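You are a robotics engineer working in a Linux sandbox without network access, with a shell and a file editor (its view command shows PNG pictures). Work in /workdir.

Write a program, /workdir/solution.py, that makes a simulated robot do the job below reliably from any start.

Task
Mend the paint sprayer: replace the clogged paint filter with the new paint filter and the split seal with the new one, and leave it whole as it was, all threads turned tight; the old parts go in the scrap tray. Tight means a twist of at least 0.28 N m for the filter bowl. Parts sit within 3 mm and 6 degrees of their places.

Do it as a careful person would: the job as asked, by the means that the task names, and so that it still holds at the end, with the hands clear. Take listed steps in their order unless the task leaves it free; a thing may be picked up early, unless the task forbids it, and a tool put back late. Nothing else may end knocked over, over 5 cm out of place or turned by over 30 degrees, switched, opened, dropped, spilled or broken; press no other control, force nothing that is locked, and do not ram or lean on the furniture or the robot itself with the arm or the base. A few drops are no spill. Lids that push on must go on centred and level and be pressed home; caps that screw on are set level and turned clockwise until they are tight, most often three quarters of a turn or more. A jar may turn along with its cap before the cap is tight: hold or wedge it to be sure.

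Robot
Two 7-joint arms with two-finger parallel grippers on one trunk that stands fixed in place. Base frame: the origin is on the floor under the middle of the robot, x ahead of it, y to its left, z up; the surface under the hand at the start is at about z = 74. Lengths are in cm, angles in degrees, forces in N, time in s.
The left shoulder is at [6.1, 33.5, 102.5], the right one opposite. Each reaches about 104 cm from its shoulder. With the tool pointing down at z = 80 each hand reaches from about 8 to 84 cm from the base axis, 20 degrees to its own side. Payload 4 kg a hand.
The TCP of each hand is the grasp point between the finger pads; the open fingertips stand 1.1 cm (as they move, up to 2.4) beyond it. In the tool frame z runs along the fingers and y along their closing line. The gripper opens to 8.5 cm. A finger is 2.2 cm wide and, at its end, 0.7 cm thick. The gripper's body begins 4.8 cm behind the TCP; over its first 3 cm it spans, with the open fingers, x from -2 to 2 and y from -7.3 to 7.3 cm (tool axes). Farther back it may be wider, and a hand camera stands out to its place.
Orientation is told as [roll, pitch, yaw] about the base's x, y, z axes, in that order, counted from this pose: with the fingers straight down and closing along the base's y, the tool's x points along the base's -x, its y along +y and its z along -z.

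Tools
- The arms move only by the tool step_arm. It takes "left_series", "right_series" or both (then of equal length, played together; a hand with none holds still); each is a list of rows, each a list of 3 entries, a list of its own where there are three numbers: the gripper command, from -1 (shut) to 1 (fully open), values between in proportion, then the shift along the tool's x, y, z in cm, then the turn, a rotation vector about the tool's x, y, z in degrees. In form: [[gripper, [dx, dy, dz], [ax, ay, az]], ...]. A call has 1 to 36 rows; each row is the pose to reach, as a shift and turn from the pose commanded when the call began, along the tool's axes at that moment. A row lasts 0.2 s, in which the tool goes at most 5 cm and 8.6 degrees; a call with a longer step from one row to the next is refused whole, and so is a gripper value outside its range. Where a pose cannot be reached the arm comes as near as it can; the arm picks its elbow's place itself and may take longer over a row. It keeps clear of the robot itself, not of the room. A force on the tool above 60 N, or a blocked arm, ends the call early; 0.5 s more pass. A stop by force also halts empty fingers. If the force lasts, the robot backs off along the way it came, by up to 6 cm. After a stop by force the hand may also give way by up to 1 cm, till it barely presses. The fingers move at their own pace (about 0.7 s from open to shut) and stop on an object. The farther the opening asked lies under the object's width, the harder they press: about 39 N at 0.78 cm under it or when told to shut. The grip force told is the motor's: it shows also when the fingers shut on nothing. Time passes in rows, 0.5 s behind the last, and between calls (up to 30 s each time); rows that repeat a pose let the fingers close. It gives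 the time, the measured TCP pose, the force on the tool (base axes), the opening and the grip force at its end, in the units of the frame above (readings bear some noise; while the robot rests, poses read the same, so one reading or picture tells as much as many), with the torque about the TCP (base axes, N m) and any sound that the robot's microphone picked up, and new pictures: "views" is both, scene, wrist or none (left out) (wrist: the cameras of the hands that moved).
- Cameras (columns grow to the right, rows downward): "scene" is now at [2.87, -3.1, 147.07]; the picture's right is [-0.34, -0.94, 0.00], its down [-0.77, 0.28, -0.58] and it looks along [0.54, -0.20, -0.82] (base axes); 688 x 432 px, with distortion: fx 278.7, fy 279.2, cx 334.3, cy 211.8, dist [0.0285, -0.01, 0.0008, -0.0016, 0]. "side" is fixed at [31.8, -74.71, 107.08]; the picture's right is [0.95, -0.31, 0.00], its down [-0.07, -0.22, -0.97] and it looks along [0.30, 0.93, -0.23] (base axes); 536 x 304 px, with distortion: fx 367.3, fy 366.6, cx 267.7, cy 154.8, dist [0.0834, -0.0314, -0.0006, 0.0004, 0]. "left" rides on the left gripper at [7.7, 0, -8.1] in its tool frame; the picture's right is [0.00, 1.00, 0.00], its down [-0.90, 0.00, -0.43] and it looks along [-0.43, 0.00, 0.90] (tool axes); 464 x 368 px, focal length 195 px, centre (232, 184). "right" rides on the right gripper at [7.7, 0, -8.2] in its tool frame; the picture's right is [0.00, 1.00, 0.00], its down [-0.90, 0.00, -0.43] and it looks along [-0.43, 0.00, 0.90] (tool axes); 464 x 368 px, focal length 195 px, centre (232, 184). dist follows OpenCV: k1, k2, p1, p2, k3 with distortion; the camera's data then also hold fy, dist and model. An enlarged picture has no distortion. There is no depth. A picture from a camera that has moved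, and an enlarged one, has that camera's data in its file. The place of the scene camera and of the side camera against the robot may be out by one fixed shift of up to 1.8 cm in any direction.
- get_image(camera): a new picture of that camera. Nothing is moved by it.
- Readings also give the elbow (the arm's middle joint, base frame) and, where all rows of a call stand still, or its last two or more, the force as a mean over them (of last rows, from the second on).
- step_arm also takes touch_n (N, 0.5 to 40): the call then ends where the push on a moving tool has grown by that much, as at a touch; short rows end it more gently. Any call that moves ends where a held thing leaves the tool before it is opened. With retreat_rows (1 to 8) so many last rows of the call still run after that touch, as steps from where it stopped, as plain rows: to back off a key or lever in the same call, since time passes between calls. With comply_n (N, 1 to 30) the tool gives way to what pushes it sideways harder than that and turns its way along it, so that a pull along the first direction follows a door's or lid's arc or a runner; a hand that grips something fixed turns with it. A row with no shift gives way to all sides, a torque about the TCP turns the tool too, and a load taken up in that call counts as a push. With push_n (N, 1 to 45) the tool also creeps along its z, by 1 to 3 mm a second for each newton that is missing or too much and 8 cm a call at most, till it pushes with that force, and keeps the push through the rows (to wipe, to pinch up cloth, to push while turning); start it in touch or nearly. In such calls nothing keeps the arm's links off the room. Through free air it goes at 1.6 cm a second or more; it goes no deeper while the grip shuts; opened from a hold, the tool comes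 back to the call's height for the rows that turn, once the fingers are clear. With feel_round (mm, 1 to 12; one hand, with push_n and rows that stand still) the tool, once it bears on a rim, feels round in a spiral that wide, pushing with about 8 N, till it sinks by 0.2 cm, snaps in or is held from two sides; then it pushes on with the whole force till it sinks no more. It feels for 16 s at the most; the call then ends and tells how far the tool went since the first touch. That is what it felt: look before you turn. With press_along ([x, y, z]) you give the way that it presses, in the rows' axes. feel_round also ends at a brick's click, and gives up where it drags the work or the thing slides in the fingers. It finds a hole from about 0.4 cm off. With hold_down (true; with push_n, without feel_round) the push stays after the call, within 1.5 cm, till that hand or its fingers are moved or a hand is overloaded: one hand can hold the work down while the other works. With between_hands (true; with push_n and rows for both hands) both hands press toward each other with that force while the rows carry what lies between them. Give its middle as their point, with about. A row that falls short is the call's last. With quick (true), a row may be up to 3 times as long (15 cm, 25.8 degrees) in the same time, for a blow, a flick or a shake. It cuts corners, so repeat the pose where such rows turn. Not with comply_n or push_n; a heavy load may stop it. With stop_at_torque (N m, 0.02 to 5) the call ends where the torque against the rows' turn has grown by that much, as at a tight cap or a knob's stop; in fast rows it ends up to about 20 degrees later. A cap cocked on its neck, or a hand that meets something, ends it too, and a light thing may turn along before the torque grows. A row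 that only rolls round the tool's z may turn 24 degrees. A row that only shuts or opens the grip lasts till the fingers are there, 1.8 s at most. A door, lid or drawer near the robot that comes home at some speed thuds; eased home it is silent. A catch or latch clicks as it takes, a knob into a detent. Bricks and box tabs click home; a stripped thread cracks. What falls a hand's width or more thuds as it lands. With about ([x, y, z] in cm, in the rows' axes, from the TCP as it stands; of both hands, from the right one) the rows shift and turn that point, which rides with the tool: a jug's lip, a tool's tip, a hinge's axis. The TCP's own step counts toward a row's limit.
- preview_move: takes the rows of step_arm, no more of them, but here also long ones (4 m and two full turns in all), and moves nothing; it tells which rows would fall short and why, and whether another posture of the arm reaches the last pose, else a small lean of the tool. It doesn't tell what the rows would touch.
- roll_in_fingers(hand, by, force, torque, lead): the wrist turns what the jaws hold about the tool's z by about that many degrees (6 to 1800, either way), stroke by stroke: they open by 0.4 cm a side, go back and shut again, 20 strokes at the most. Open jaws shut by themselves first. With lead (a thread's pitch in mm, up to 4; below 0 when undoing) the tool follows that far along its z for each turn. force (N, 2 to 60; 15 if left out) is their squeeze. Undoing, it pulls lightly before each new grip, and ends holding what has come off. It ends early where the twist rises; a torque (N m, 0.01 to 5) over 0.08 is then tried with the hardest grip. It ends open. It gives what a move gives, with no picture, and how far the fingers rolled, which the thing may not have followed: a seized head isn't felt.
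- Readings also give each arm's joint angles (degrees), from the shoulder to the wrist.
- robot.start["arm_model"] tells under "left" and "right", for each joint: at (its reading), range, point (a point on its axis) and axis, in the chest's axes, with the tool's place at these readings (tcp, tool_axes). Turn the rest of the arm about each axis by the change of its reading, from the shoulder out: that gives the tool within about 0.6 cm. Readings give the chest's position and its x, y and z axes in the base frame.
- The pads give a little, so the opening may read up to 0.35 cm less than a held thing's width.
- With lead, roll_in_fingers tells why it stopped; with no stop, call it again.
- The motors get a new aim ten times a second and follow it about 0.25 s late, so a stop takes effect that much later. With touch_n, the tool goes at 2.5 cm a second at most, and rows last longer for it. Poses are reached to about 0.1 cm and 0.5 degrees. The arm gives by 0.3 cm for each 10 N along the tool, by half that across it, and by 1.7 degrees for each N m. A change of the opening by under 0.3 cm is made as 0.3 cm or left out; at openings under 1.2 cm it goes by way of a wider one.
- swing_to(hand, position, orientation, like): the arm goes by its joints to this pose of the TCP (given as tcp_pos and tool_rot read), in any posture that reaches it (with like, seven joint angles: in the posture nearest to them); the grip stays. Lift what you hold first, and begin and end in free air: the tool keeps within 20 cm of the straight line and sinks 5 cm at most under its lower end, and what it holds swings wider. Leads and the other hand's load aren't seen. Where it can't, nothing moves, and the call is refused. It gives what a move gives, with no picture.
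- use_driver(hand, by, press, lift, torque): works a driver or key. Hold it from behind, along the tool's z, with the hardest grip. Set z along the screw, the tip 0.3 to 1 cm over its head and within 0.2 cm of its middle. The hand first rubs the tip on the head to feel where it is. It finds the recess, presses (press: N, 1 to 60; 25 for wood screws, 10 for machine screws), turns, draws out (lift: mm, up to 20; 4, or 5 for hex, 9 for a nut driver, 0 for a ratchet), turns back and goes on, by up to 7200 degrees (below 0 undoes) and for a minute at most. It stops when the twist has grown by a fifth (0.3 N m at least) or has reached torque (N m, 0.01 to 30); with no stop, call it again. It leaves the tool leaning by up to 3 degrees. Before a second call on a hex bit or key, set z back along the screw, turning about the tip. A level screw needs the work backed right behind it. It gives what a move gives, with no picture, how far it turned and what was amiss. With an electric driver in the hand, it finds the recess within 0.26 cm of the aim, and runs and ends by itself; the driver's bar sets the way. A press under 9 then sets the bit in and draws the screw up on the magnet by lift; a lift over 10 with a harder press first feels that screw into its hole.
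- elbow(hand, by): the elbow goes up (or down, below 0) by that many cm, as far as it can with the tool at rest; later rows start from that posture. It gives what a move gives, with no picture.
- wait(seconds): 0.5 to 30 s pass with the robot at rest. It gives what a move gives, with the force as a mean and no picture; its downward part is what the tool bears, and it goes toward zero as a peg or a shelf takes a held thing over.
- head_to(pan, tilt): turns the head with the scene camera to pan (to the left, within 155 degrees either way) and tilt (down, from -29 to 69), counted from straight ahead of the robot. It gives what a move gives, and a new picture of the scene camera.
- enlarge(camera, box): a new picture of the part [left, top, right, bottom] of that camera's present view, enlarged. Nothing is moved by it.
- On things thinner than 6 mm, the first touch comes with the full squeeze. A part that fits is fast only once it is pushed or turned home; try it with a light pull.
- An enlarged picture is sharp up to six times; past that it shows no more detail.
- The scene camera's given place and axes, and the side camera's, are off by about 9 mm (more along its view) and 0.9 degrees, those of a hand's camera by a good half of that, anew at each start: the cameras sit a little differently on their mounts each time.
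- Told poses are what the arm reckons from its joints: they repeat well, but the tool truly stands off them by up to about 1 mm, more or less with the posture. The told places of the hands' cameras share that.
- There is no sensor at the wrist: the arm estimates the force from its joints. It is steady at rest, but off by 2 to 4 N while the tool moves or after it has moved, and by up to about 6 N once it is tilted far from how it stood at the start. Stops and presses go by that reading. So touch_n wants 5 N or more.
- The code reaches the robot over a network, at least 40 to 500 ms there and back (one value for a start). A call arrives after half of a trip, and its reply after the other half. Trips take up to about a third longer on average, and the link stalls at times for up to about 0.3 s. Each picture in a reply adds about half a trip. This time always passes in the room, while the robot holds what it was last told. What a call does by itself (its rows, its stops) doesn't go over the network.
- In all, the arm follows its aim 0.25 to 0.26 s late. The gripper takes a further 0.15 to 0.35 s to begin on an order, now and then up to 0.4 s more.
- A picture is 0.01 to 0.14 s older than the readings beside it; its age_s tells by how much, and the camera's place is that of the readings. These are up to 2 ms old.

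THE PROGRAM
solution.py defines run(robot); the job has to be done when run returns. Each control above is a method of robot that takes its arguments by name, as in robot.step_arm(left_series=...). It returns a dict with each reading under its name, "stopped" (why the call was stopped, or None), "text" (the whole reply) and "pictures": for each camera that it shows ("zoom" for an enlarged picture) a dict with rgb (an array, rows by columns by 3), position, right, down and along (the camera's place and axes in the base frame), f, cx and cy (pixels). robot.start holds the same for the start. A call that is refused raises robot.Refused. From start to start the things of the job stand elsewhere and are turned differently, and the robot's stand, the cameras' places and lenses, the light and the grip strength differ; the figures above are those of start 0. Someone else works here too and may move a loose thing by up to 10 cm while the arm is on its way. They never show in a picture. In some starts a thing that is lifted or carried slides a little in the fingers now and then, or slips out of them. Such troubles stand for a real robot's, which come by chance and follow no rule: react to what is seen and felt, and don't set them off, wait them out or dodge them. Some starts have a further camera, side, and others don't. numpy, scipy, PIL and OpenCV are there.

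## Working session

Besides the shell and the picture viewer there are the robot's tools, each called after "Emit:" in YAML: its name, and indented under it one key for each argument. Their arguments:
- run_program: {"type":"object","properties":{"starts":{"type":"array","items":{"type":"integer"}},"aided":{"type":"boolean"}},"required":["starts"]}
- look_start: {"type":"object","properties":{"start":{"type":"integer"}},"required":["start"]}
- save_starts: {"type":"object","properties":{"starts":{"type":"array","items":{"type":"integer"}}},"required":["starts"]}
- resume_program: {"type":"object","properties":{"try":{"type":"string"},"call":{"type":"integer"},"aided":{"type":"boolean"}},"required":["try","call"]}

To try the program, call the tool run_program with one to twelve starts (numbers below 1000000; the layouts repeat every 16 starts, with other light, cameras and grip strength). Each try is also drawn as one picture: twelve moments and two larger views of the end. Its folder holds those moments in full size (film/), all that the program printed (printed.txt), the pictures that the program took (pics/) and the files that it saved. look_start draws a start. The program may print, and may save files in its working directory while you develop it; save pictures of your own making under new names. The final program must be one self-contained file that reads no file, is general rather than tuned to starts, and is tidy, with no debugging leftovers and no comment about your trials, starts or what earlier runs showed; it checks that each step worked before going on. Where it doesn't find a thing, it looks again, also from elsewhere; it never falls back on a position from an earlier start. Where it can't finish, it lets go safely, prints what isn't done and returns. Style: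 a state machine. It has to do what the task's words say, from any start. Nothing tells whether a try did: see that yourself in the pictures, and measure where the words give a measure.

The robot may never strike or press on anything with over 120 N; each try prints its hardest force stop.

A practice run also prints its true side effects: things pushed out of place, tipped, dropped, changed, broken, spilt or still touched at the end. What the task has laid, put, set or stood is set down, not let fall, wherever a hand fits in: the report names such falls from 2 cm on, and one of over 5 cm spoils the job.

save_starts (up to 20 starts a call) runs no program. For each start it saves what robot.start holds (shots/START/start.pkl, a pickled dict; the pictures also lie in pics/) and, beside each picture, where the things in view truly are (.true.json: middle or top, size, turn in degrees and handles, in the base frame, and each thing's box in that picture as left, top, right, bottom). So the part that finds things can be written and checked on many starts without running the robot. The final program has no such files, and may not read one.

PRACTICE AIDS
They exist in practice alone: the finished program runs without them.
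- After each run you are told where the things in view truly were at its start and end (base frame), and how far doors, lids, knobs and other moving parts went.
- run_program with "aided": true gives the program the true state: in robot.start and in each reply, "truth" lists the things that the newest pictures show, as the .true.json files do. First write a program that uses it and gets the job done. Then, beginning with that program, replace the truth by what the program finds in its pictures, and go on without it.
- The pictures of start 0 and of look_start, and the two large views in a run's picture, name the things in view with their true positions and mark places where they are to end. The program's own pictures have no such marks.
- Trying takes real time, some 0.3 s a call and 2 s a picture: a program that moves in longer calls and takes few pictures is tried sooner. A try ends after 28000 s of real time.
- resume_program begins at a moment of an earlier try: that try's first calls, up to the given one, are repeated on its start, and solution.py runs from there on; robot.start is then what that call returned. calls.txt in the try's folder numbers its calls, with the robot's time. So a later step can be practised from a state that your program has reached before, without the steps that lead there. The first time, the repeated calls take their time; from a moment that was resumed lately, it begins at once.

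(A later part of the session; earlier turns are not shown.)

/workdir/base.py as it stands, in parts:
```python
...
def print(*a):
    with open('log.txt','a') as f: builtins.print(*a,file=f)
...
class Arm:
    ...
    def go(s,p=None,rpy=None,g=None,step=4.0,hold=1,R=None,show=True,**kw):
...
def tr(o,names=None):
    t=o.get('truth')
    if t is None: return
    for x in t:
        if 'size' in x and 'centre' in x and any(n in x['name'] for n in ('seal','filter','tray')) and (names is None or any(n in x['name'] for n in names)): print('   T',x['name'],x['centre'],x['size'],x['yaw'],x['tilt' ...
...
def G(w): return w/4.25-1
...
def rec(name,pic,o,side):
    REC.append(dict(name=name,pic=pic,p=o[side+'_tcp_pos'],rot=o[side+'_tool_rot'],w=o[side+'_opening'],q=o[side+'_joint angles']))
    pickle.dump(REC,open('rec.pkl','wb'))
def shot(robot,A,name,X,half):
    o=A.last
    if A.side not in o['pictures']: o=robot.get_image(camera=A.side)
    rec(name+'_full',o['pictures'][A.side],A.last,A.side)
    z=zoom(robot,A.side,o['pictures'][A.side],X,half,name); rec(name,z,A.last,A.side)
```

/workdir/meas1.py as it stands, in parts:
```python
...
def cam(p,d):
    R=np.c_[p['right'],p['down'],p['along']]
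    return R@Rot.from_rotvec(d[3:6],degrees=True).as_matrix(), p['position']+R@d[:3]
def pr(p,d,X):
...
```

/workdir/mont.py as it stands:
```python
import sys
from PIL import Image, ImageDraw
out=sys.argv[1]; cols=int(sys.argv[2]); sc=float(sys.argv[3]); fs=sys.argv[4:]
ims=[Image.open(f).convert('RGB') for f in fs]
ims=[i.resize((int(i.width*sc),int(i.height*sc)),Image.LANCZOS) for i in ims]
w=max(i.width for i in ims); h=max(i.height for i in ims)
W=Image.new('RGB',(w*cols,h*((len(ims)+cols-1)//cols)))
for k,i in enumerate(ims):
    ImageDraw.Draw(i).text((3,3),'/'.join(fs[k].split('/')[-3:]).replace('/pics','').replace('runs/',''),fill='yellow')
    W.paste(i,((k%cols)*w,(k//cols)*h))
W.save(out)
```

View /tmp/m.png

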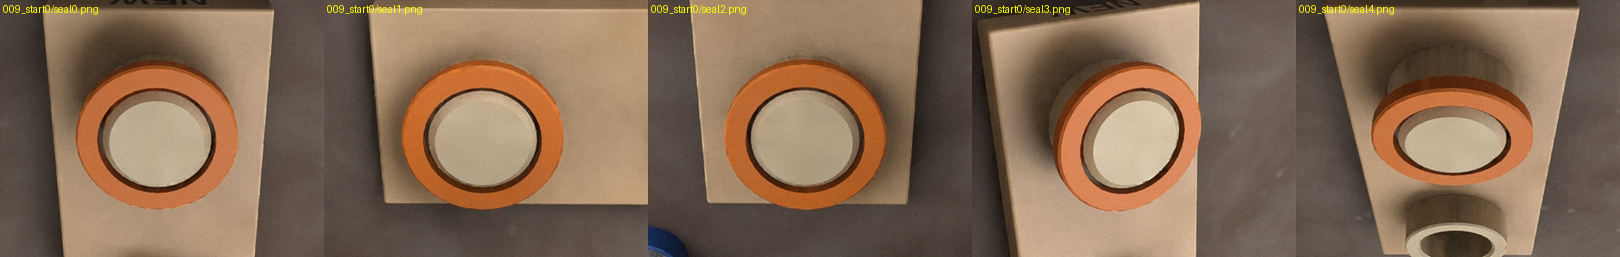

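```bash
mkdir -p /workdir/src; cd /workdir; cat > src/10_geometry.py <<'E'
# ---------------------------------------------------------------- geometry

def unit(v):
    v = np.asarray(v, float)
    return v / np.maximum(np.linalg.norm(v, axis=-1, keepdims=True), 1e-12)


def turn(vector_deg):
    return Rotation.from_rotvec(np.asarray(vector_deg, float), degrees=True).as_matrix()


def turn_of(matrix):
    return Rotation.from_matrix(matrix).as_rotvec(degrees=True)


def angle_between(a, b):
    return float(np.degrees(np.arccos(np.clip(np.dot(unit(a), unit(b)), -1, 1))))


def least_turn(a, b):
    """The smallest rotation that takes direction a to direction b."""
    return turn(unit(np.cross(a, b)) * angle_between(a, b))


def frame_about(axis):
    """A rotation whose z is the given axis."""
    axis = unit(axis)
    if axis[2] < -0.99:
        return least_turn(-UP, axis) @ FINGERS_DOWN
    return least_turn(UP, axis)


def flat_distance(a, b):
    return float(np.hypot(a[0] - b[0], a[1] - b[1]))


def at_height(point, z):
    return np.array([point[0], point[1], z], float)


class Pose:
    """A place and an orientation."""

    def __init__(self, p, R):
        self.p, self.R = np.array(p, float), np.array(R, float)

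    def to_world(self, points):
        return np.asarray(points, float) @ self.R.T + self.p

    def to_local(self, points):
        return (np.asarray(points, float) - self.p) @ self.R

    def shifted(self, by):
        return Pose(self.p + by, self.R)

    def toward(self, other, share):
        return Pose(self.p + share * (other.p - self.p),
                    self.R @ turn(share * turn_of(self.R.T @ other.R)))
E
cat > src/20_vision.py <<'E'
# ---------------------------------------------------------------- pictures

class View:
    """A picture and its camera; mount is the camera's measured offset from its told pose."""

    def __init__(self, picture, mount=None):
        self.rgb = picture.get("rgb")
        self.told = Pose(picture["position"], Rotation.from_matrix(
            np.column_stack([picture["right"], picture["down"], picture["along"]])).as_matrix())
        self.focal = np.array([picture["f"], picture.get("fy", picture["f"])], float)
        self.centre = np.array([picture["cx"], picture["cy"]], float) - 0.5
        self.dist = picture.get("dist")
        self.layers = {}
        self.remount(np.zeros(6) if mount is None else mount)

    def remount(self, mount):
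        self.pose = Pose(self.told.to_world(mount[:3]), self.told.R @ turn(mount[3:]))

    def project(self, points):
        local = self.pose.to_local(points)
        xy = local[..., :2] / np.maximum(local[..., 2:], 0.5)
        if self.dist is not None:
            k1, k2, p1, p2, k3 = self.dist
            x, y = xy[..., 0], xy[..., 1]
            r2 = np.minimum(x * x + y * y, 3.0)
            gain = 1 + r2 * (k1 + r2 * (k2 + r2 * k3))
            xy = np.stack([x * gain + 2 * p1 * x * y + p2 * (r2 + 2 * x * x),
                           y * gain + 2 * p2 * x * y + p1 * (r2 + 2 * y * y)], -1)
        return xy * self.focal + self.centre

    def ray(self, pixels):
        xy = (np.asarray(pixels, float) - self.centre) / self.focal
        if self.dist is not None:
            xy = cv2.undistortPoints(xy.reshape(-1, 1, 2), np.eye(3),
                                     np.asarray(self.dist, float)).reshape(xy.shape)
        return unit(np.concatenate([xy, np.ones_like(xy[..., :1])], -1)) @ self.pose.R.T

    def on_level(self, pixels, z):
        ray = self.ray(pixels)
        return self.pose.p + ray * (z - self.pose.p[2]) / np.minimum(ray[..., 2:], -0.02)

    def inside(self, pixels, border=1.0):
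        height, width = self.rgb.shape[:2]
        return ((pixels >= border) & (pixels <= np.array([width, height]) - 1 - border)).all(-1)

    def scale_at(self, point):
        """Pixels to a centimetre."""
        return self.focal[0] / max(self.pose.to_local(point)[2], 1.0)

    def layer(self, name):
        """How much each pixel has of a hue, or its logarithmic colour."""
        if name not in self.layers:
            rgb = cv2.GaussianBlur(self.rgb.astype(np.float32), (0, 0), 0.8)
            r, g, b = cv2.split(rgb)
            total = r + g + b + 30
            self.layers[name] = {
                "orange": lambda: (r - b) / total,
                "red": lambda: (r - np.maximum(g, b)) / total,
                "green": lambda: (g - r) / total,
                "blue": lambda: (b - r) / total,
                "colour": lambda: np.log(rgb + 20),
            }[name]()
        return self.layers[name]


def sample(image, pixels):
    pixels = np.asarray(pixels, np.float32)
    flat = pixels.reshape(len(pixels), -1, 2)
    values = cv2.remap(image, flat[..., 0], flat[..., 1], cv2.INTER_LINEAR, borderMode=cv2.BORDER_REPLICATE)
    return values.reshape(pixels.shape[:-1] + image.shape[2:])


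def rim(centre, axis, radius, count=72):
    """Points of a circle, and their outward directions."""
    angles = np.linspace(0, 2 * np.pi, count, endpoint=False)
    out = np.column_stack([np.cos(angles), np.sin(angles), np.zeros(count)]) @ frame_about(axis).T
    return centre + radius * out, out


def circle_edge(centre, axis, radius, count=72):
    """An edge is (points, tangents, directions out of the thing, which points show)."""
    points, out = rim(centre, axis, radius, count)
    return points, np.cross(axis, out), out, np.ones(count, bool)


def cylinder_edge(eye, centre, axis, radius, length, count=72, side_count=6):
    """The outline of a cylinder as the eye sees it."""
    parts = []
    for end in (1, -1):
        points, tangents, out, _ = circle_edge(centre + end * axis * length / 2, axis, radius, count)
        sight = unit(eye - points)
        face, wall = end * sight @ axis, np.sum(sight * out, 1)
        parts.append((points, tangents, out + end * axis, (face * wall < 0) & (np.abs(wall) > 0.03)))
    across = (eye - centre) - axis * np.dot(eye - centre, axis)
    near = min(radius / max(np.linalg.norm(across), 1e-6), 1.0)
    steps = np.linspace(-0.4, 0.4, side_count)[:, None] * length * axis
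    for side in (1, -1):
        out = near * unit(across) + side * np.sqrt(1 - near ** 2) * np.cross(axis, unit(across))
        parts.append((centre + radius * out + steps, np.tile(axis, (side_count, 1)),
                      np.tile(out, (side_count, 1)), np.full(side_count, near < 0.8)))
    return join_edges(parts)


def join_edges(parts):
    return tuple(np.concatenate(column) for column in zip(*parts))


def edge_in_view(view, edge):
    """Pixels of an edge, their outward normals, and which of them can be seen."""
    points, tangents, out, shown = edge
    pixels = view.project(points)
    along = unit(view.project(points + 0.01 * tangents) - pixels)
    normals = np.column_stack([along[:, 1], -along[:, 0]])
    flip = np.sum(normals * (view.project(points + 0.01 * out) - pixels), 1) < 0
    normals[flip] *= -1
    return pixels, normals, shown & view.inside(pixels, 3)


def nearest_steps(view, layer, pixels, normals, reach):
    """Along each normal, the offset to the best step in the layer, and that step's height.

    In a hue layer only steps that fall outward count."""
    reach = int(np.ceil(reach)) + 2
    offsets = np.arange(-reach - 1, reach + 2)
    along = np.column_stack([-normals[:, 1], normals[:, 0]])
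    line = pixels[:, None] + offsets[None, :, None] * normals[:, None]
    profile = sum(sample(view.layer(layer), line + k * along[:, None]) for k in (-2, -1, 0, 1, 2)) / 5
    slope = profile[:, :-2] - profile[:, 2:]
    slope = np.linalg.norm(slope, axis=2) / np.sqrt(3) if slope.ndim == 3 else np.maximum(slope, 0)
    offsets = offsets[1:-1]
    peak = (slope[:, 1:-1] >= slope[:, :-2]) & (slope[:, 1:-1] > slope[:, 2:])
    merit = np.sqrt(slope[:, 1:-1]) * peak * np.exp(-0.7 * (offsets[1:-1] / reach) ** 2)
    rows, best = np.arange(len(pixels)), merit.argmax(1) + 1
    before, top, after = slope[rows, best - 1], slope[rows, best], slope[rows, best + 1]
    fine = 0.5 * (before - after) / np.minimum(before - 2 * top + after, -1e-9)
    return offsets[best] + np.clip(fine, -1, 1), top * (merit.max(1) > 0)


def trace_edge(view, layer, edge, reach_cm):
    """The picture's steps near an edge: (indices, pixels, normals, number of points in sight)."""
    pixels, normals, shown = edge_in_view(view, edge)
    index = np.flatnonzero(shown)
    if len(index) == 0:
        return index, pixels[index], normals[index], 0
    reach = max(reach_cm * view.scale_at(edge[0].mean(0)), 1.5)
    offset, height = nearest_steps(view, layer, pixels[index], normals[index], reach)
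    keep = height > max(LEAST_STEP[layer], 0.2 * np.percentile(height, 75))
    found = pixels[index] + offset[:, None] * normals[index]
    return index[keep], found[keep], normals[index][keep], len(index)


def fit_edges(views, layer, model, guess, spread, reaches=(0.4, 0.2, 0.1, 0.05)):
    """Moves the numbers of model(numbers, view) -> edge till it lies on the pictures' steps.

    spread is how far each number may stray from its guess. Gives the numbers, and for each
    view the share of the edge that the picture bears out."""
    guess, spread = np.asarray(guess, float), np.asarray(spread, float)
    numbers = guess.copy()

    def misses(x, traces):
        return [np.sum((view.project(model(x, view)[0][index]) - found) * normals, 1)
                for view, (index, found, normals, _) in zip(views, traces)]

    for reach in reaches:
        traces = [trace_edge(view, layer, model(numbers, view), reach) for view in views]
        slack = [max(0.7, 0.25 * reach * view.scale_at(model(numbers, view)[0].mean(0))) for view in views]
        for _ in range(4):
            miss = misses(numbers, traces)
            weight = np.concatenate([1 / (1 + (m / s) ** 2) / s ** 2 for m, s in zip(miss, slack)]) / 4
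            miss = np.concatenate(miss)
            slopes = np.column_stack([(np.concatenate(misses(numbers + step, traces)) - miss) / 1e-4
                                      for step in 1e-4 * np.eye(len(numbers))])
            numbers = numbers - np.linalg.solve(
                slopes.T @ (slopes * weight[:, None]) + np.diag(spread ** -2),
                slopes.T @ (miss * weight) + (numbers - guess) / spread ** 2)
    shares = [np.sum(np.abs(m) < 2.2 * s) / max(trace[3], 20)
              for m, s, trace in zip(misses(numbers, traces), slack, traces)]
    return numbers, np.array(shares)
E
cat > devlib.py <<'E'
import numpy as np, cv2, pickle
from scipy.spatial.transform import Rotation
UP=np.array([0,0,1.]); FINGERS_DOWN=np.diag([-1.,1,-1]); LEAST_STEP={'orange':0.015,'blue':0.015,'red':0.015,'colour':0.04}
exec(open('/workdir/src/10_geometry.py').read()); exec(open('/workdir/src/20_vision.py').read())
E
cat > meas2.py <<'E'
from devlib import *
REC={r['name']:r for r in pickle.load(open('runs/009_start0/rec.pkl','rb'))}
names=[f'seal{k}' for k in range(5)]+['body0','body1','body2','neck0_full','neck1_full','neck4_full']
views=[View(REC[n]['pic']) for n in names]
def model(x,v):
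    v.remount(x[:6]); return cylinder_edge(v.pose.p,x[6:9],UP,x[9],x[10])
class W:  # project after remount
    pass
import types
def fit(views,sp):
    g=np.r_[np.zeros(6),66.5,-7.5,76.64,2.05,0.48]
    def m(x,v):
        e=model(x,v); return e
    return fit_edges(views,'orange',m,g,sp,(1.0,0.6,0.4,0.2,0.1,0.05))
E
python3 - <<'E'
import re
s=open('/workdir/src/20_vision.py').read()
s=s.replace('''        return [np.sum((view.project(model(x, view)[0][index]) - found) * normals, 1)
                for view, (index, found, normals, _) in zip(views, traces)]
''','''        edges = [model(x, view) for view in views]
        return [np.sum((view.project(edge[0][index]) - found) * normals, 1)
                for view, edge, (index, found, normals, _) in zip(views, edges, traces)]
''')
open('/workdir/src/20_vision.py','w').write(s)
E
cat >> meas2.py <<'E'
if __name__=='__main__':
    np.set_printoptions(precision=3,suppress=True,linewidth=150)
    for sp in ([.5]*3+[.6]*3+[1,1,1,.1,.1],[.5]*3+[.6]*3+[1,1,1,.001,.001],[.5]*3+[.6]*3+[.01,.01,.01,.1,.1]):
        x,sh=fit(views,sp); print(x,sh)
    np.save('/tmp/d.npy',x[:6])
E
time python3 meas2.py
```

```text
[ 0.327 -0.214  1.154 -0.131 -0.579 -0.402 66.527 -7.465 76.732  2.062  0.397] [1.    1.    1.    0.925 0.494 1.    1.    1.    1.    0.585 0.571]
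[ 0.329 -0.215  1.14  -0.153 -0.582 -0.405 66.528 -7.467 76.729  2.05   0.48 ] [1.    0.988 1.    0.926 0.578 1.    1.    1.    1.    0.561 0.571]
[ 0.34  -0.248  1.206 -0.147 -0.629 -0.392 66.524 -7.468 76.664  2.064  0.392] [1.    1.    1.    0.457 0.602 1.    1.    1.    1.    0.561 0.571]
real	0m3.548s
user	0m3.568s
sys	0m0.101s
```

```bash
cd /workdir; cat >> devlib.py <<'E'
def draw(img,v,P,col=(0,255,0),s=1):
    for u in v.project(P):
        if np.all(np.abs(u)<5000): cv2.circle(img,(int(round(((u[0]+.5)*s-.5)*16)),int(round(((u[1]+.5)*s-.5)*16))),10,col,-1,cv2.LINE_AA,4)
def big(v,s): return cv2.resize(v.rgb,None,fx=s,fy=s,interpolation=cv2.INTER_CUBIC)
def show(ims,cols,name='/tmp/m.png'):
    h=max(i.shape[0] for i in ims); w=max(i.shape[1] for i in ims)
    W=np.zeros((h*((len(ims)+cols-1)//cols),w*cols,3),np.uint8)
    for k,i in enumerate(ims): W[(k//cols)*h:(k//cols)*h+i.shape[0],(k%cols)*w:(k%cols)*w+i.shape[1]]=i
    cv2.imwrite(name,W[...,::-1])
E
cat > meas3.py <<'E'
from meas2 import *
np.set_printoptions(precision=3,suppress=True,linewidth=150)
x,sh=fit(views,[.5]*3+[.6]*3+[1,1,1,.1,.1]); np.save('/tmp/d.npy',x[:6])
ims=[]
for n in ['seal4']:
    v=View(REC[n]['pic'],x[:6]); im=big(v,2)
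    e=cylinder_edge(v.pose.p,x[6:9],UP,x[9],x[10]); draw(im,v,e[0][e[3]],s=2)
    draw(im,v,rim(x[6:9]+[0,0,x[10]/2],UP,1.5)[0],(0,0,255),s=2)
    ims.append(im[100:640,200:780])
    L=v.layer('orange'); ims.append(cv2.resize(cv2.applyColorMap(np.clip(L*500,0,255).astype(np.uint8),cv2.COLORMAP_JET),None,fx=2,fy=2)[100:640,200:780])
vs=[View(REC[f'neck{k}']['pic'],x[:6]) for k in range(5)]
fits=[]
for r,z in [(1.45,81.8),(1.8,80.8),(2.05,80.0)]:
    def m(y,v):
        e=circle_edge(y[:3],UP,y[3]); 
        return e
    y,sh=fit_edges(vs,'colour',m,[59.02,5.03,z,r],[.3,.3,.3,.1],(0.2,.1,.05,.03)); print(y,sh); fits.append(y)
for v in [vs[1],vs[4]]:
    im=big(v,2)
    for y in fits: draw(im,v,rim(y[:3],UP,y[3],40)[0],s=2)
    draw(im,v,rim(fits[0][:3],UP,1.3,40)[0],(255,0,0),s=2)
    ims.append(im[100:640,200:780])
show(ims,2)
E
python3 meas3.py
```

```text
[59.041  5.038 81.749  1.431] [0.792 1.    0.736 0.958 0.944]
[59.018  5.041 80.86   1.804] [0.5   0.486 0.458 0.347 0.597]
[58.983  5.022 80.209  2.055] [0.5   0.361 0.639 0.222 0.25 ]
```

View /tmp/m.png

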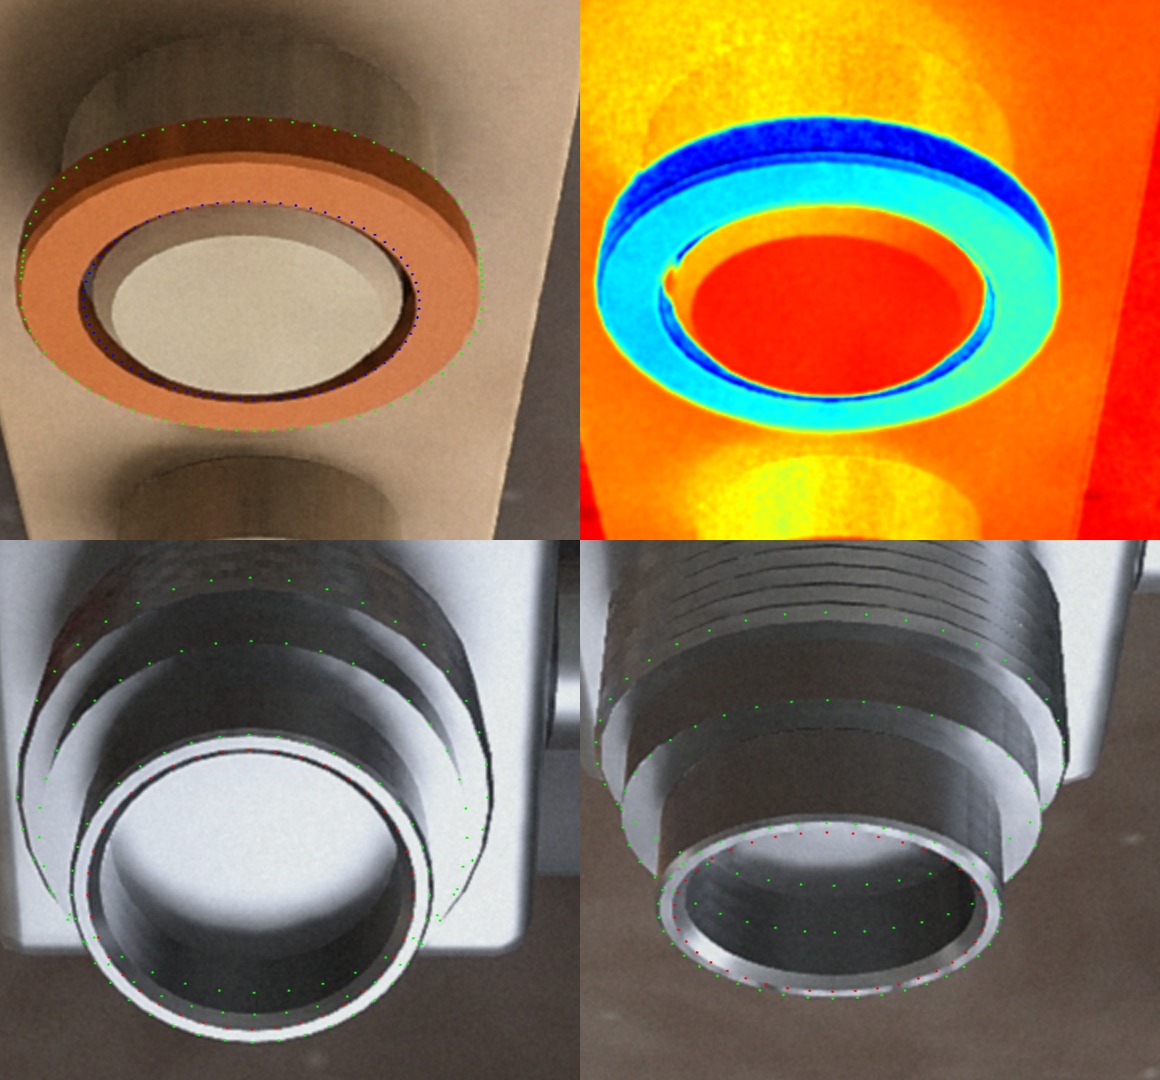

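```bash
cd /workdir; cat >> devlib.py <<'E'
def wire(img,v,lo,hi,pose=None,col=(255,255,0),s=1):
    import itertools
    C=np.array(list(itertools.product(*zip(lo,hi))),float)
    if pose is not None: C=pose.to_world(C)
    U=(v.project(C)+.5)*s-.5
    for i in range(8):
        for b in (1,2,4):
            if not i&b: cv2.line(img,tuple(np.round(U[i]).astype(int).tolist()),tuple(np.round(U[i|b]).astype(int).tolist()),col,1,cv2.LINE_AA)
E
cat > meas4.py <<'E'
from meas2 import *
d=np.load('/tmp/d.npy')
S=Pose([59.03,5.03,74.05],np.eye(3))
B=[((-4.8,-3.5,0),(3.4,20.5,.8)),((3.4,7.5,0),(17,18.5,.8)),((-2.6,-2.6,.8),(2.6,2.6,4.6)),((-6,-.9,1.8),(-2.6,.9,3.5)),((-1.4,2.6,1.2),(1.4,10,4)),((-2.6,10.4,.8),(2.6,15.6,8.5)),((-3.6,8.6,8.5),(7,17.4,15.5)),((7,8.2,4),(20,17.8,14))]
ims=[]
for n,crop in [('body1',(0,330,80,440)),('body3',(70,250,70,370))]:
    v=View(REC[n]['pic'],d); s=2.2 if n=='body1' else 3; im=big(v,s)
    for lo,hi in B: wire(im,v,lo,hi,S,s=s)
    wire(im,v,(4.5,-15.2,0),(16.5,-9.8,1.2),S,s=s)
    ims.append(im[int(crop[0]*s):int(crop[1]*s),int(crop[2]*s):int(crop[3]*s)])
import json
from PIL import Image
j=json.load(open('runs/002_start0/pics/002_zoom.json')); j['rgb']=np.array(Image.open('runs/002_start0/pics/002_zoom.png').convert('RGB'))
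v=View(j); 
# shift the side camera so that the known cap, seal and filter line up
from scipy.optimize import least_squares
K=np.array([[59,5,90],[66.5,-7.5,76.88],[60.7,-2.3,81.2],[60.7,-2.3,74]]); U=np.array([[309,9],[528,290],[387,193],[385,322]])/1.4
def f(x): v.remount(x); return np.r_[(v.project(K)-U).ravel(),x]
f(least_squares(f,np.zeros(6)).x); s=1.6; im=big(v,s)
for lo,hi in B: wire(im,v,lo,hi,S,s=s)
ims.append(im)
show(ims,2)
E
python3 meas4.py
```

```text
(no output)
```

View /tmp/m.png

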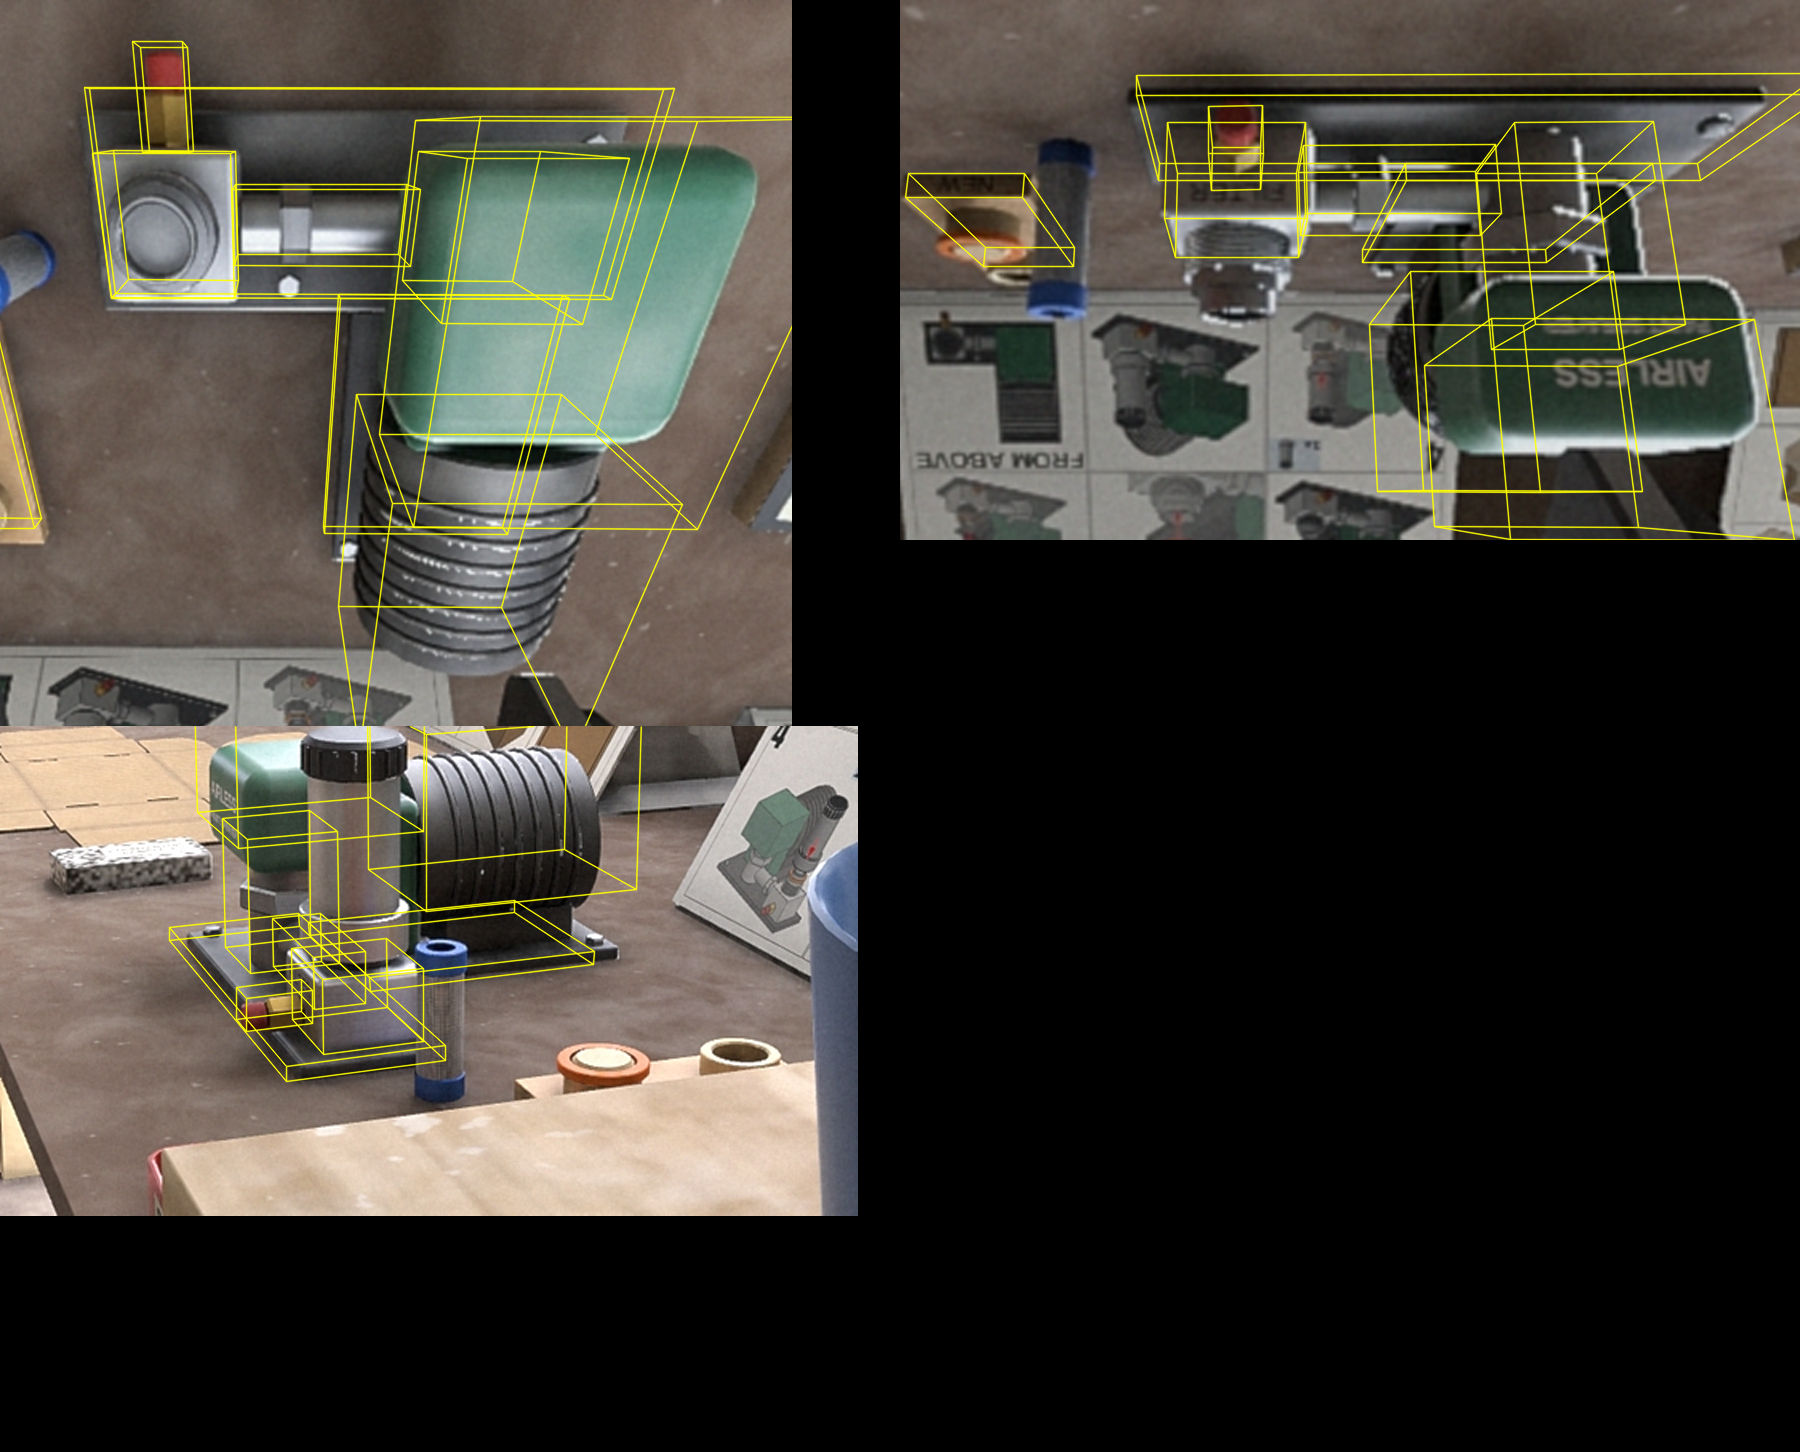

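```bash
cd /workdir; cat > meas5.py <<'E'
from meas2 import *
import json, itertools
from PIL import Image
from scipy.optimize import least_squares
from scipy.spatial import ConvexHull
np.set_printoptions(precision=2,suppress=True,linewidth=150)
d=np.load('/tmp/d.npy')
S=Pose([59.03,5.03,74.05],np.eye(3))
j=json.load(open('runs/002_start0/pics/002_zoom.json')); j['rgb']=np.array(Image.open('runs/002_start0/pics/002_zoom.png').convert('RGB'))
v=View(j)
K=np.array([[59,5,90],[66.5,-7.5,76.88],[60.7,-2.3,81.2],[60.7,-2.3,74]]); U=np.array([[309,9],[528,290],[387,193],[385,322]])/1.4
def f(x): v.remount(x); return np.r_[(v.project(K)-U).ravel(),x]
ds=least_squares(f,np.zeros(6)).x; print(ds)
j=json.load(open('runs/006_start0/pics/'+sorted(x for x in __import__('os').listdir('runs/006_start0/pics') if 'zoom.json' in x)[-1])); j['rgb']=np.array(Image.open('runs/006_start0/side.png').convert('RGB'))
vs=[View(REC[n]['pic'],d) for n in ('body0','body1','body3')]+[View(j,ds)]
obs=[]
for v in vs:
    m=(v.layer('green')>0.045).astype(np.uint8); m=cv2.morphologyEx(m,cv2.MORPH_OPEN,np.ones((5,5)))
    cs,_=cv2.findContours(m,cv2.RETR_EXTERNAL,cv2.CHAIN_APPROX_NONE)
    u=v.project(S.to_world([1,13,11])); c=max(cs,key=lambda c:cv2.pointPolygonTest(c,tuple(map(float,u)),True))[:,0].astype(float); obs.append(c[::5])
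sph=unit(np.random.RandomState(0).randn(150,3))
def pts(x): return S.to_world((np.array(list(itertools.product(*zip(x[:3]+x[6],x[3:6]-x[6]))))[:,None]+x[6]*sph).reshape(-1,3))
def res(x):
    o=[]
    for v,c in zip(vs,obs):
        h=ConvexHull(v.project(pts(x))); o.append((c@h.equations[:,:2].T+h.equations[:,2]).max(1)+.5)
    return np.concatenate(o)
r=least_squares(res,[-3,8.6,7.5,5.5,17,13.5,1.2],loss='cauchy',f_scale=2); print(r.x,np.median(abs(r.fun)))
B=[((-4,-3.6,0),(4,18.5,.8)),((4,7.5,0),(19.2,18.5,.8)),(r.x[:3],r.x[3:6]),((3,8.6,.8),(6.3,17.4,12)),((6.3,8.4,3),(17.5,17.6,12.2)),((-2.3,10.7,.8),(2.3,15.3,8))]
ims=[]
v=vs[3]; s=1.6; im=big(v,s)
for lo,hi in B: wire(im,v,lo,hi,S,s=s)
ims.append(im[100:,200:])
v=vs[1]; s=1.3; im=big(v,s)
for lo,hi in B: wire(im,v,lo,hi,S,s=s)
ims.append(im[30:420,:600])
HB=[((-3.8,-3.8,-30),(3.8,3.8,-8)),((-2,-4,-8),(2,4,-4.8)),((6.4,-2.2,-10.6),(9.8,2.2,-7.4)),((3.5,-1,-12),(7,1,-9)),((-5.5,-2,-11.6),(-3,2,-7.6)),((3.5,-4.6,-16.2),(8,4.6,-13.4))]
for n in ('hand0','hand1','hand3'):
    rr=REC[n]; T=Pose(rr['p'],Rotation.from_euler('xyz',rr['rot'],degrees=True).as_matrix()@FINGERS_DOWN); v=View(rr['pic'],ds); s=1.6; im=big(v,s); w=rr['w']/2
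    for lo,hi in HB+[((-1.8,-w-3.1,-5),(1.8,w+3.1,-2.4)),((-1.1,w,-2.4),(1.1,w+1.5,2.2))]: wire(im,v,lo,hi,T,s=s)
    ims.append(im[100:,:400])
show([ims[0],ims[1],np.hstack([ims[2][:,:330],ims[3][:,40:]]),ims[4]],2)
E
python3 meas5.py
```

```text
[-0.41  0.69 -1.7   0.04 -0.24  0.76]
[-2.85  8.58  6.82  6.18 18.46 11.8   1.31] 1.2391129747890801
```

View /tmp/m.png

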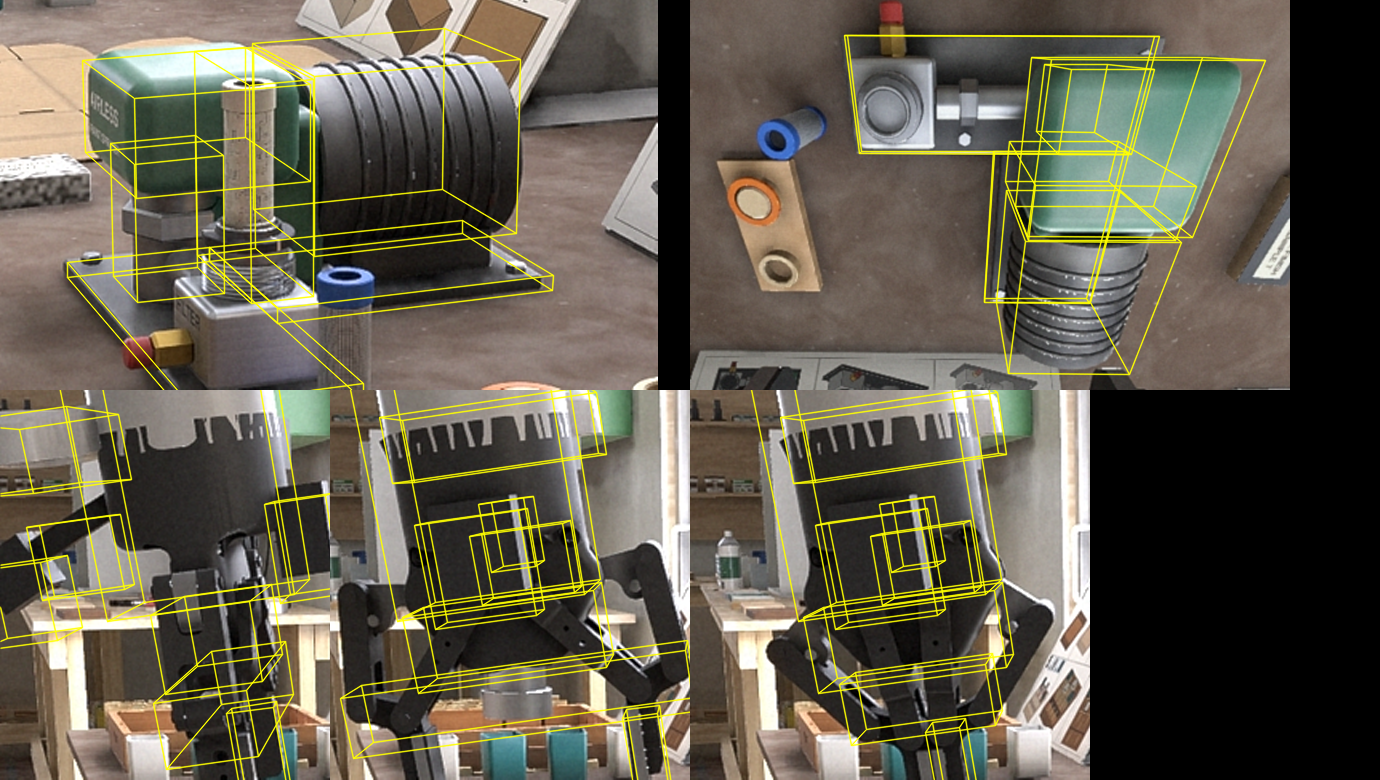

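```bash
cd /workdir; tail -1 runs/009_start0/calls.txt; cat > exp.py <<'E'
def run(robot):
    s=robot.start
    L=Arm(robot,'left'); R=Arm(robot,'right'); L.g=-1
    o=robot.preview_move(right_series=[[0,[-10,0,0],[0,0,0]],[0,[0,-60,0],[0,0,0]],[0,[0,0,5],[0,0,170]]]); print(o.keys()); print(o['text'])
    o=robot.preview_move(right_series=[[0,[0,0,5],[0,0,10]]]); print(o)
    R.go([66.5,-7.5,90],[0,0,-90],g=G(6),show=False)
    R.go([66.5,-7.5,78.45],step=2,show=False)
    o=R.go(g=-1,hold=2)
    R.go([66.5,-7.5,92],show=False); R.go([59,5,92],show=False); o=R.go([59,5,88],views='wrist',hold=2); tr(o,['new seal'])
    shot(robot,R,'sealheld',[59,5,84],62)
    for dx,dy in [(0,0),(0.1,0),(0,0.1),(-.1,0),(0,-.1),(0.2,0),(0,-0.2)]:
        R.go([59+dx,5+dy,84.2],step=1,hold=2,show=False); print('off',dx,dy)
        o=R.go([59+dx,5+dy,82.2],step=0.1,touch_n=6,views='none')
        R.go(R.p+[0,0,1.5],show=False)
    R.go([59,5,84.2],step=1,hold=2,show=False)
    o=R.go([59,5,82.2],step=0.1,touch_n=6,views='wrist'); tr(o,['new seal'])
    R.go(g=G(5.5),hold=2,show=False); o=R.go(R.p+[0,0,6],views='wrist',show=False); tr(o,['new seal'])
    shot(robot,R,'sealset',[59,5,81],40)
    R.go([60.7,-2.3,92],g=G(4.5),show=False); o=R.go([60.7,-2.3,86],views='wrist',show=False); shot(robot,R,'filt',[60.7,-2.3,78],62)
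    R.go([60.7,-2.3,81],step=2,show=False); o=R.go(g=-1,hold=2)
    R.go([60.7,-2.3,93],show=False); o=R.go([59,5,93],views='wrist',hold=2); tr(o,['new paint']); shot(robot,R,'filtheld',[59,5,88],80)
    for dx,dy in [(0,0),(0.1,0),(0,0.1),(-.1,0),(0,-.1),(0.2,0),(0,-0.2)]:
        R.go([59+dx,5+dy,89.3],step=1,hold=2,show=False); print('off',dx,dy)
        o=R.go([59+dx,5+dy,87.3],step=0.1,touch_n=6,views='none')
        R.go(R.p+[0,0,1.5],show=False)
    R.go([59,5,89.3],step=1,hold=2,show=False)
    o=R.go([59,5,87.3],step=0.1,touch_n=6,views='wrist'); tr(o,['new paint'])
    R.go(g=G(4.5),hold=2,show=False); o=R.go(R.p+[0,0,6],views='wrist',show=False); tr(o,['new'])
    shot(robot,R,'filtset',[59,5,84],62)
    R.go([45,-25,102],show=False)
E
cat base.py exp.py > solution.py
```

```text
130 390.9 s enlarge
```

Emit:
resume_program:
  try: "009_start0"
  call: 130
  aided: true

```text
start 0: the program ran to its end; ended at 544 s after 70 calls; force stops 0; side effects: sprayer bowl is still touched; picture: runs/011_start0/film.png
truly, at the start (base frame, cm): new seal middle [66.5, -7.5, 76.6], turned 180.0 degrees; new paint filter middle [60.7, -2.3, 77.6], turned 95.0 degrees; filter bowl middle [59.0, 5.0, 84.6], turned -90.0 degrees; scrap tray top [50.8, -17.5, 74.4], turned -93.0 degrees; scrap tray middle [50.8, -17.5, 75.5], turned -93.0 degrees; tub of joint compound middle [52.0, -57.0, 93.5], turned -76.0 degrees
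truly, at the end (base frame, cm): new seal middle [59.0, 5.0, 81.0], turned -168.0 degrees; new paint filter middle [59.0, 5.0, 84.4], turned 96.0 degrees; filter bowl middle [48.1, 29.9, 98.2], turned 148.0 degrees; clogged paint filter middle [50.8, -20.5, 78.0], turned -98.0 degrees; split seal middle [50.9, -14.5, 74.6], turned -90.0 degrees; scrap tray top [50.8, -17.5, 74.4], turned -93.0 degrees; scrap tray middle [50.8, -17.5, 75.5], turned -93.0 degrees; countertop sample middle [55.0, 39.5, 74.9], turned 3.0 degrees; tub of joint compound middle [52.0, -57.0, 93.5], turned -76.0 degrees; brown mailer right inner wall middle [59.0, 49.8, 74.1], turned to 0.0 degrees (shut 90.0, open 0.0); door sample middle [70.0, 39.5, 74.9], turned -4.0 degrees; brown mailer right wall top middle [59.0, 53.3, 74.1], turned to 0.0 degrees (shut 90.0, open 0.0); brown mailer right front ear middle [49.8, 57.7, 74.1], turned to -0.0 degrees (shut 90.0, open 0.0); brown mailer right outer wall middle [59.0, 56.9, 74.1], turned to 0.0 degrees (shut 90.0, open 0.0); brown mailer right back ear middle [68.3, 57.7, 74.1], turned to 0.0 degrees (shut 90.0, open 0.0)
truly, parts that move: brown mailer right inner wall turns from 90 (shut) to 0 (open) degrees: 0 at the start, 0 to 0 on the way, 0 at the end; brown mailer right wall top turns from 90 (shut) to 0 (open) degrees: 0 at the start, 0 to 0 on the way, 0 at the end; brown mailer right front ear turns from 90 (shut) to 0 (open) degrees: -0 at the start, -0 to -0 on the way, -0 at the end; brown mailer right outer wall turns from 90 (shut) to 0 (open) degrees: 0 at the start, 0 to 0 on the way, 0 at the end; brown mailer right back ear turns from 90 (shut) to 0 (open) degrees: 0 at the start, 0 to 0 on the way, 0 at the end
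```

```bash
cd /workdir; rm /tmp/m.png; d=runs/010_start0; head -8 $d/log.txt | cut -c1-700; tail -n +9 $d/log.txt | sed 's/stopped in row.*/STOP/; s/ T \[[^]]*\]//; s/ q7 [-0-9.]*//' | cut -c1-120;  python3 mont.py /tmp/m.png 5 0.75 $d/sealheld.png $d/sealset.png $d/filt.png $d/filtheld.png $d/filtset.png
```

```text
head: cannot open 'runs/010_start0/log.txt' for reading: No such file or directory
tail: cannot open 'runs/010_start0/log.txt' for reading: No such file or directory
Traceback (most recent call last):
  File "/workdir/mont.py", line 4, in <module>
    ims=[Image.open(f).convert('RGB') for f in fs]
         ~~~~~~~~~~^^^
FileNotFoundError: [Errno 2] No such file or directory: 'runs/010_start0/sealheld.png'
```

View /tmp/m.png

```text
The path /tmp/m.png does not exist. Please provide a valid path.
```

```bash
cd /workdir; d=runs/011_start0; head -8 $d/log.txt | cut -c1-600; tail -n +9 $d/log.txt | sed 's/stopped in row.*/STOP/; s/ T \[[^]]*\]//; s/ q7 [-0-9.]*//; s/\[-0.1, 0.., -89.9\]//' | grep -v '(368' | cut -c1-110;  python3 mont.py /tmp/m.png 5 0.75 $d/sealheld.png $d/sealset.png $d/filt.png $d/filtheld.png $d/filtset.png; tail -1 $d/calls.txt
```

```text
dict_keys(['stopped', 'text', 'right hand would fall short', 'truth', 'pictures'])
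right hand would fall short: row 2, 3 (row 2: the arm would meet the robot's body; short by 19.6 cm and 0.0 degrees; another posture of the arm reaches the last pose)
{'stopped': None, 'text': 'every row is in reach', 'every row is in reach': '', 'truth': [{'name': 'new seal', 'centre': [66.5, -7.5, 76.6], 'size': [4.1, 4.1, 0.5], 'yaw': 180.0, 'tilt': 0, 'foot_top_z': [76.4, 76.9]}, {'name': 'new paint filter', 'centre': [60.7, -2.3, 77.6], 'size': [2.4, 2.4, 7.2], 'yaw': 95.0, 'tilt': 0, 'foot_top_z': [74.0, 81.2]}, {'name': 'filter bowl', 'centre': [48.1, 30.0, 98.2], 'size': [5.4, 5.4, 10.8], 'yaw': 148.0, 'tilt': 0, 'foot_top_z': [92.8, 103.6]}, {'name': 'clogged paint filter', 'centre': [50.8, -20.5, 78.0], 'size': [2.4, 2.4, 7.2], 'yaw': -98.0, 'tilt
399.3 right [66.51, -7.59, 78.45] [0.0, -0.1, -90.2] F [0.3, -0.8, 1.6] T [0.06, 0.14, 0.0] open 4.12 38.8 q7 56.2 
404.6 right [58.96, 4.93, 87.95] [0.0, -0.1, -90.2] F [-0.8, -1.7, -0.3] T [0.19, 0.0, -0.1] open 4.03 35.0 q7 44.6 
   T new seal [58.9, 5.0, 86.4] [4.1, 4.1, 0.5] -168.0 0 [86.2, 86.7]
sealheld [170, 145, 294, 269] (368, 464, 3) 579.3 232.0 115.7
off 0 0
412.6 right [58.98, 4.97, 82.59] [0.0, -0.1, -90.2] F [-1.0, -1.3, 0.1] open 4.03 34.9 STOP
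off 0.1 0
418.9 right [59.11, 4.99, 83.43] [-0.1, -0.2, -90.2] F [-0.2, -0.3, -0.1] open 4.03 35.8 STOP
off 0 0.1
424.4 right [59.02, 5.09, 83.46] [0.0, -0.1, -90.2] F [-0.8, -0.3, 0.2] open 4.03 35.0 STOP
off -0.1 0
432.2 right [58.95, 4.94, 82.61] [0.0, -0.1, -90.2] F [2.9, -0.9, 0.8] open 4.03 34.5 STOP
off 0 -0.1
440.1 right [59.02, 4.96, 82.6] [0.0, -0.1, -90.2] F [1.6, -2.7, 0.8] open 4.03 34.5 STOP
off 0.2 0
446.1 right [59.15, 4.96, 83.45] [-0.1, -0.1, -90.2] F [-0.6, -0.7, 0.9] open 4.03 34.7 STOP
off 0 -0.2
452.1 right [59.04, 4.86, 83.4] [0.1, 0.1, -90.2] F [-1.1, 0.1, 2.0] open 4.03 34.4 STOP
460.0 right [59.03, 4.92, 82.6] [0.1, 0.1, -90.2] F [-0.5, -0.6, 0.8] open 4.03 34.9 STOP
   T new seal [59.0, 5.0, 81.1] [4.1, 4.1, 0.5] -168.0 0 [80.8, 81.3]
   T new seal [59.0, 5.0, 81.0] [4.1, 4.1, 0.5] -168.0 0 [80.8, 81.3]
472.3 right [60.71, -2.29, 81.03] [0.1, 0.1, -90.2] F [0.0, -1.9, -0.8] open 2.36 38.2 
475.7 right [59.0, 5.02, 92.99] [0.0, 0.1, -90.2] F [1.0, -1.2, -1.6] open 2.36 38.7 
   T new paint filter [59.0, 5.0, 89.6] [2.4, 2.4, 7.2] 95.0 0 [85.9, 93.2]
off 0 0
483.4 right [59.02, 5.01, 87.83] [0.1, 0.1, -90.2] F [-0.9, -2.0, 1.5] open 2.36 39.4 STOP
off 0.1 0
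491.1 right [59.06, 5.0, 87.85] [0.1, 0.1, -90.2] F [-1.0, -1.1, 1.2] open 2.36 39.0 STOP
off 0 0.1
498.8 right [59.04, 5.06, 87.82] [0.1, 0.1, -90.2] F [0.8, -1.0, 0.3] open 2.36 38.6 STOP
off -0.1 0
506.4 right [58.94, 5.05, 87.83] [0.4, -0.1, -90.2] F [1.0, -1.4, 0.9] open 2.36 38.4 STOP
off 0 -0.1
514.3 right [59.01, 4.93, 87.83] [0.1, 0.4, -90.2] F [0.0, 0.6, -0.1] open 2.36 38.7 STOP
off 0.2 0
520.4 right [59.12, 5.01, 88.54] [0.0, 0.3, -90.2] F [0.1, -0.2, -0.5] open 2.36 38.8 STOP
off 0 -0.2
528.1 right [59.05, 4.88, 87.83] [0.0, 0.7, -90.2] F [0.9, -0.8, 1.2] open 2.36 38.6 STOP
535.9 right [59.02, 4.94, 87.84] [0.0, 0.4, -90.1] F [-1.1, -0.5, 1.2] open 2.36 38.8 STOP
   T new paint filter [59.0, 4.9, 84.4] [2.4, 2.4, 7.2] 96.0 1 [80.8, 88.0]
   T new seal [59.0, 5.0, 81.0] [4.1, 4.1, 0.5] -168.0 0 [80.8, 81.3]
   T new paint filter [59.0, 5.0, 84.4] [2.4, 2.4, 7.2] 96.0 0 [80.8, 88.0]
200 543.3 s step_arm
```

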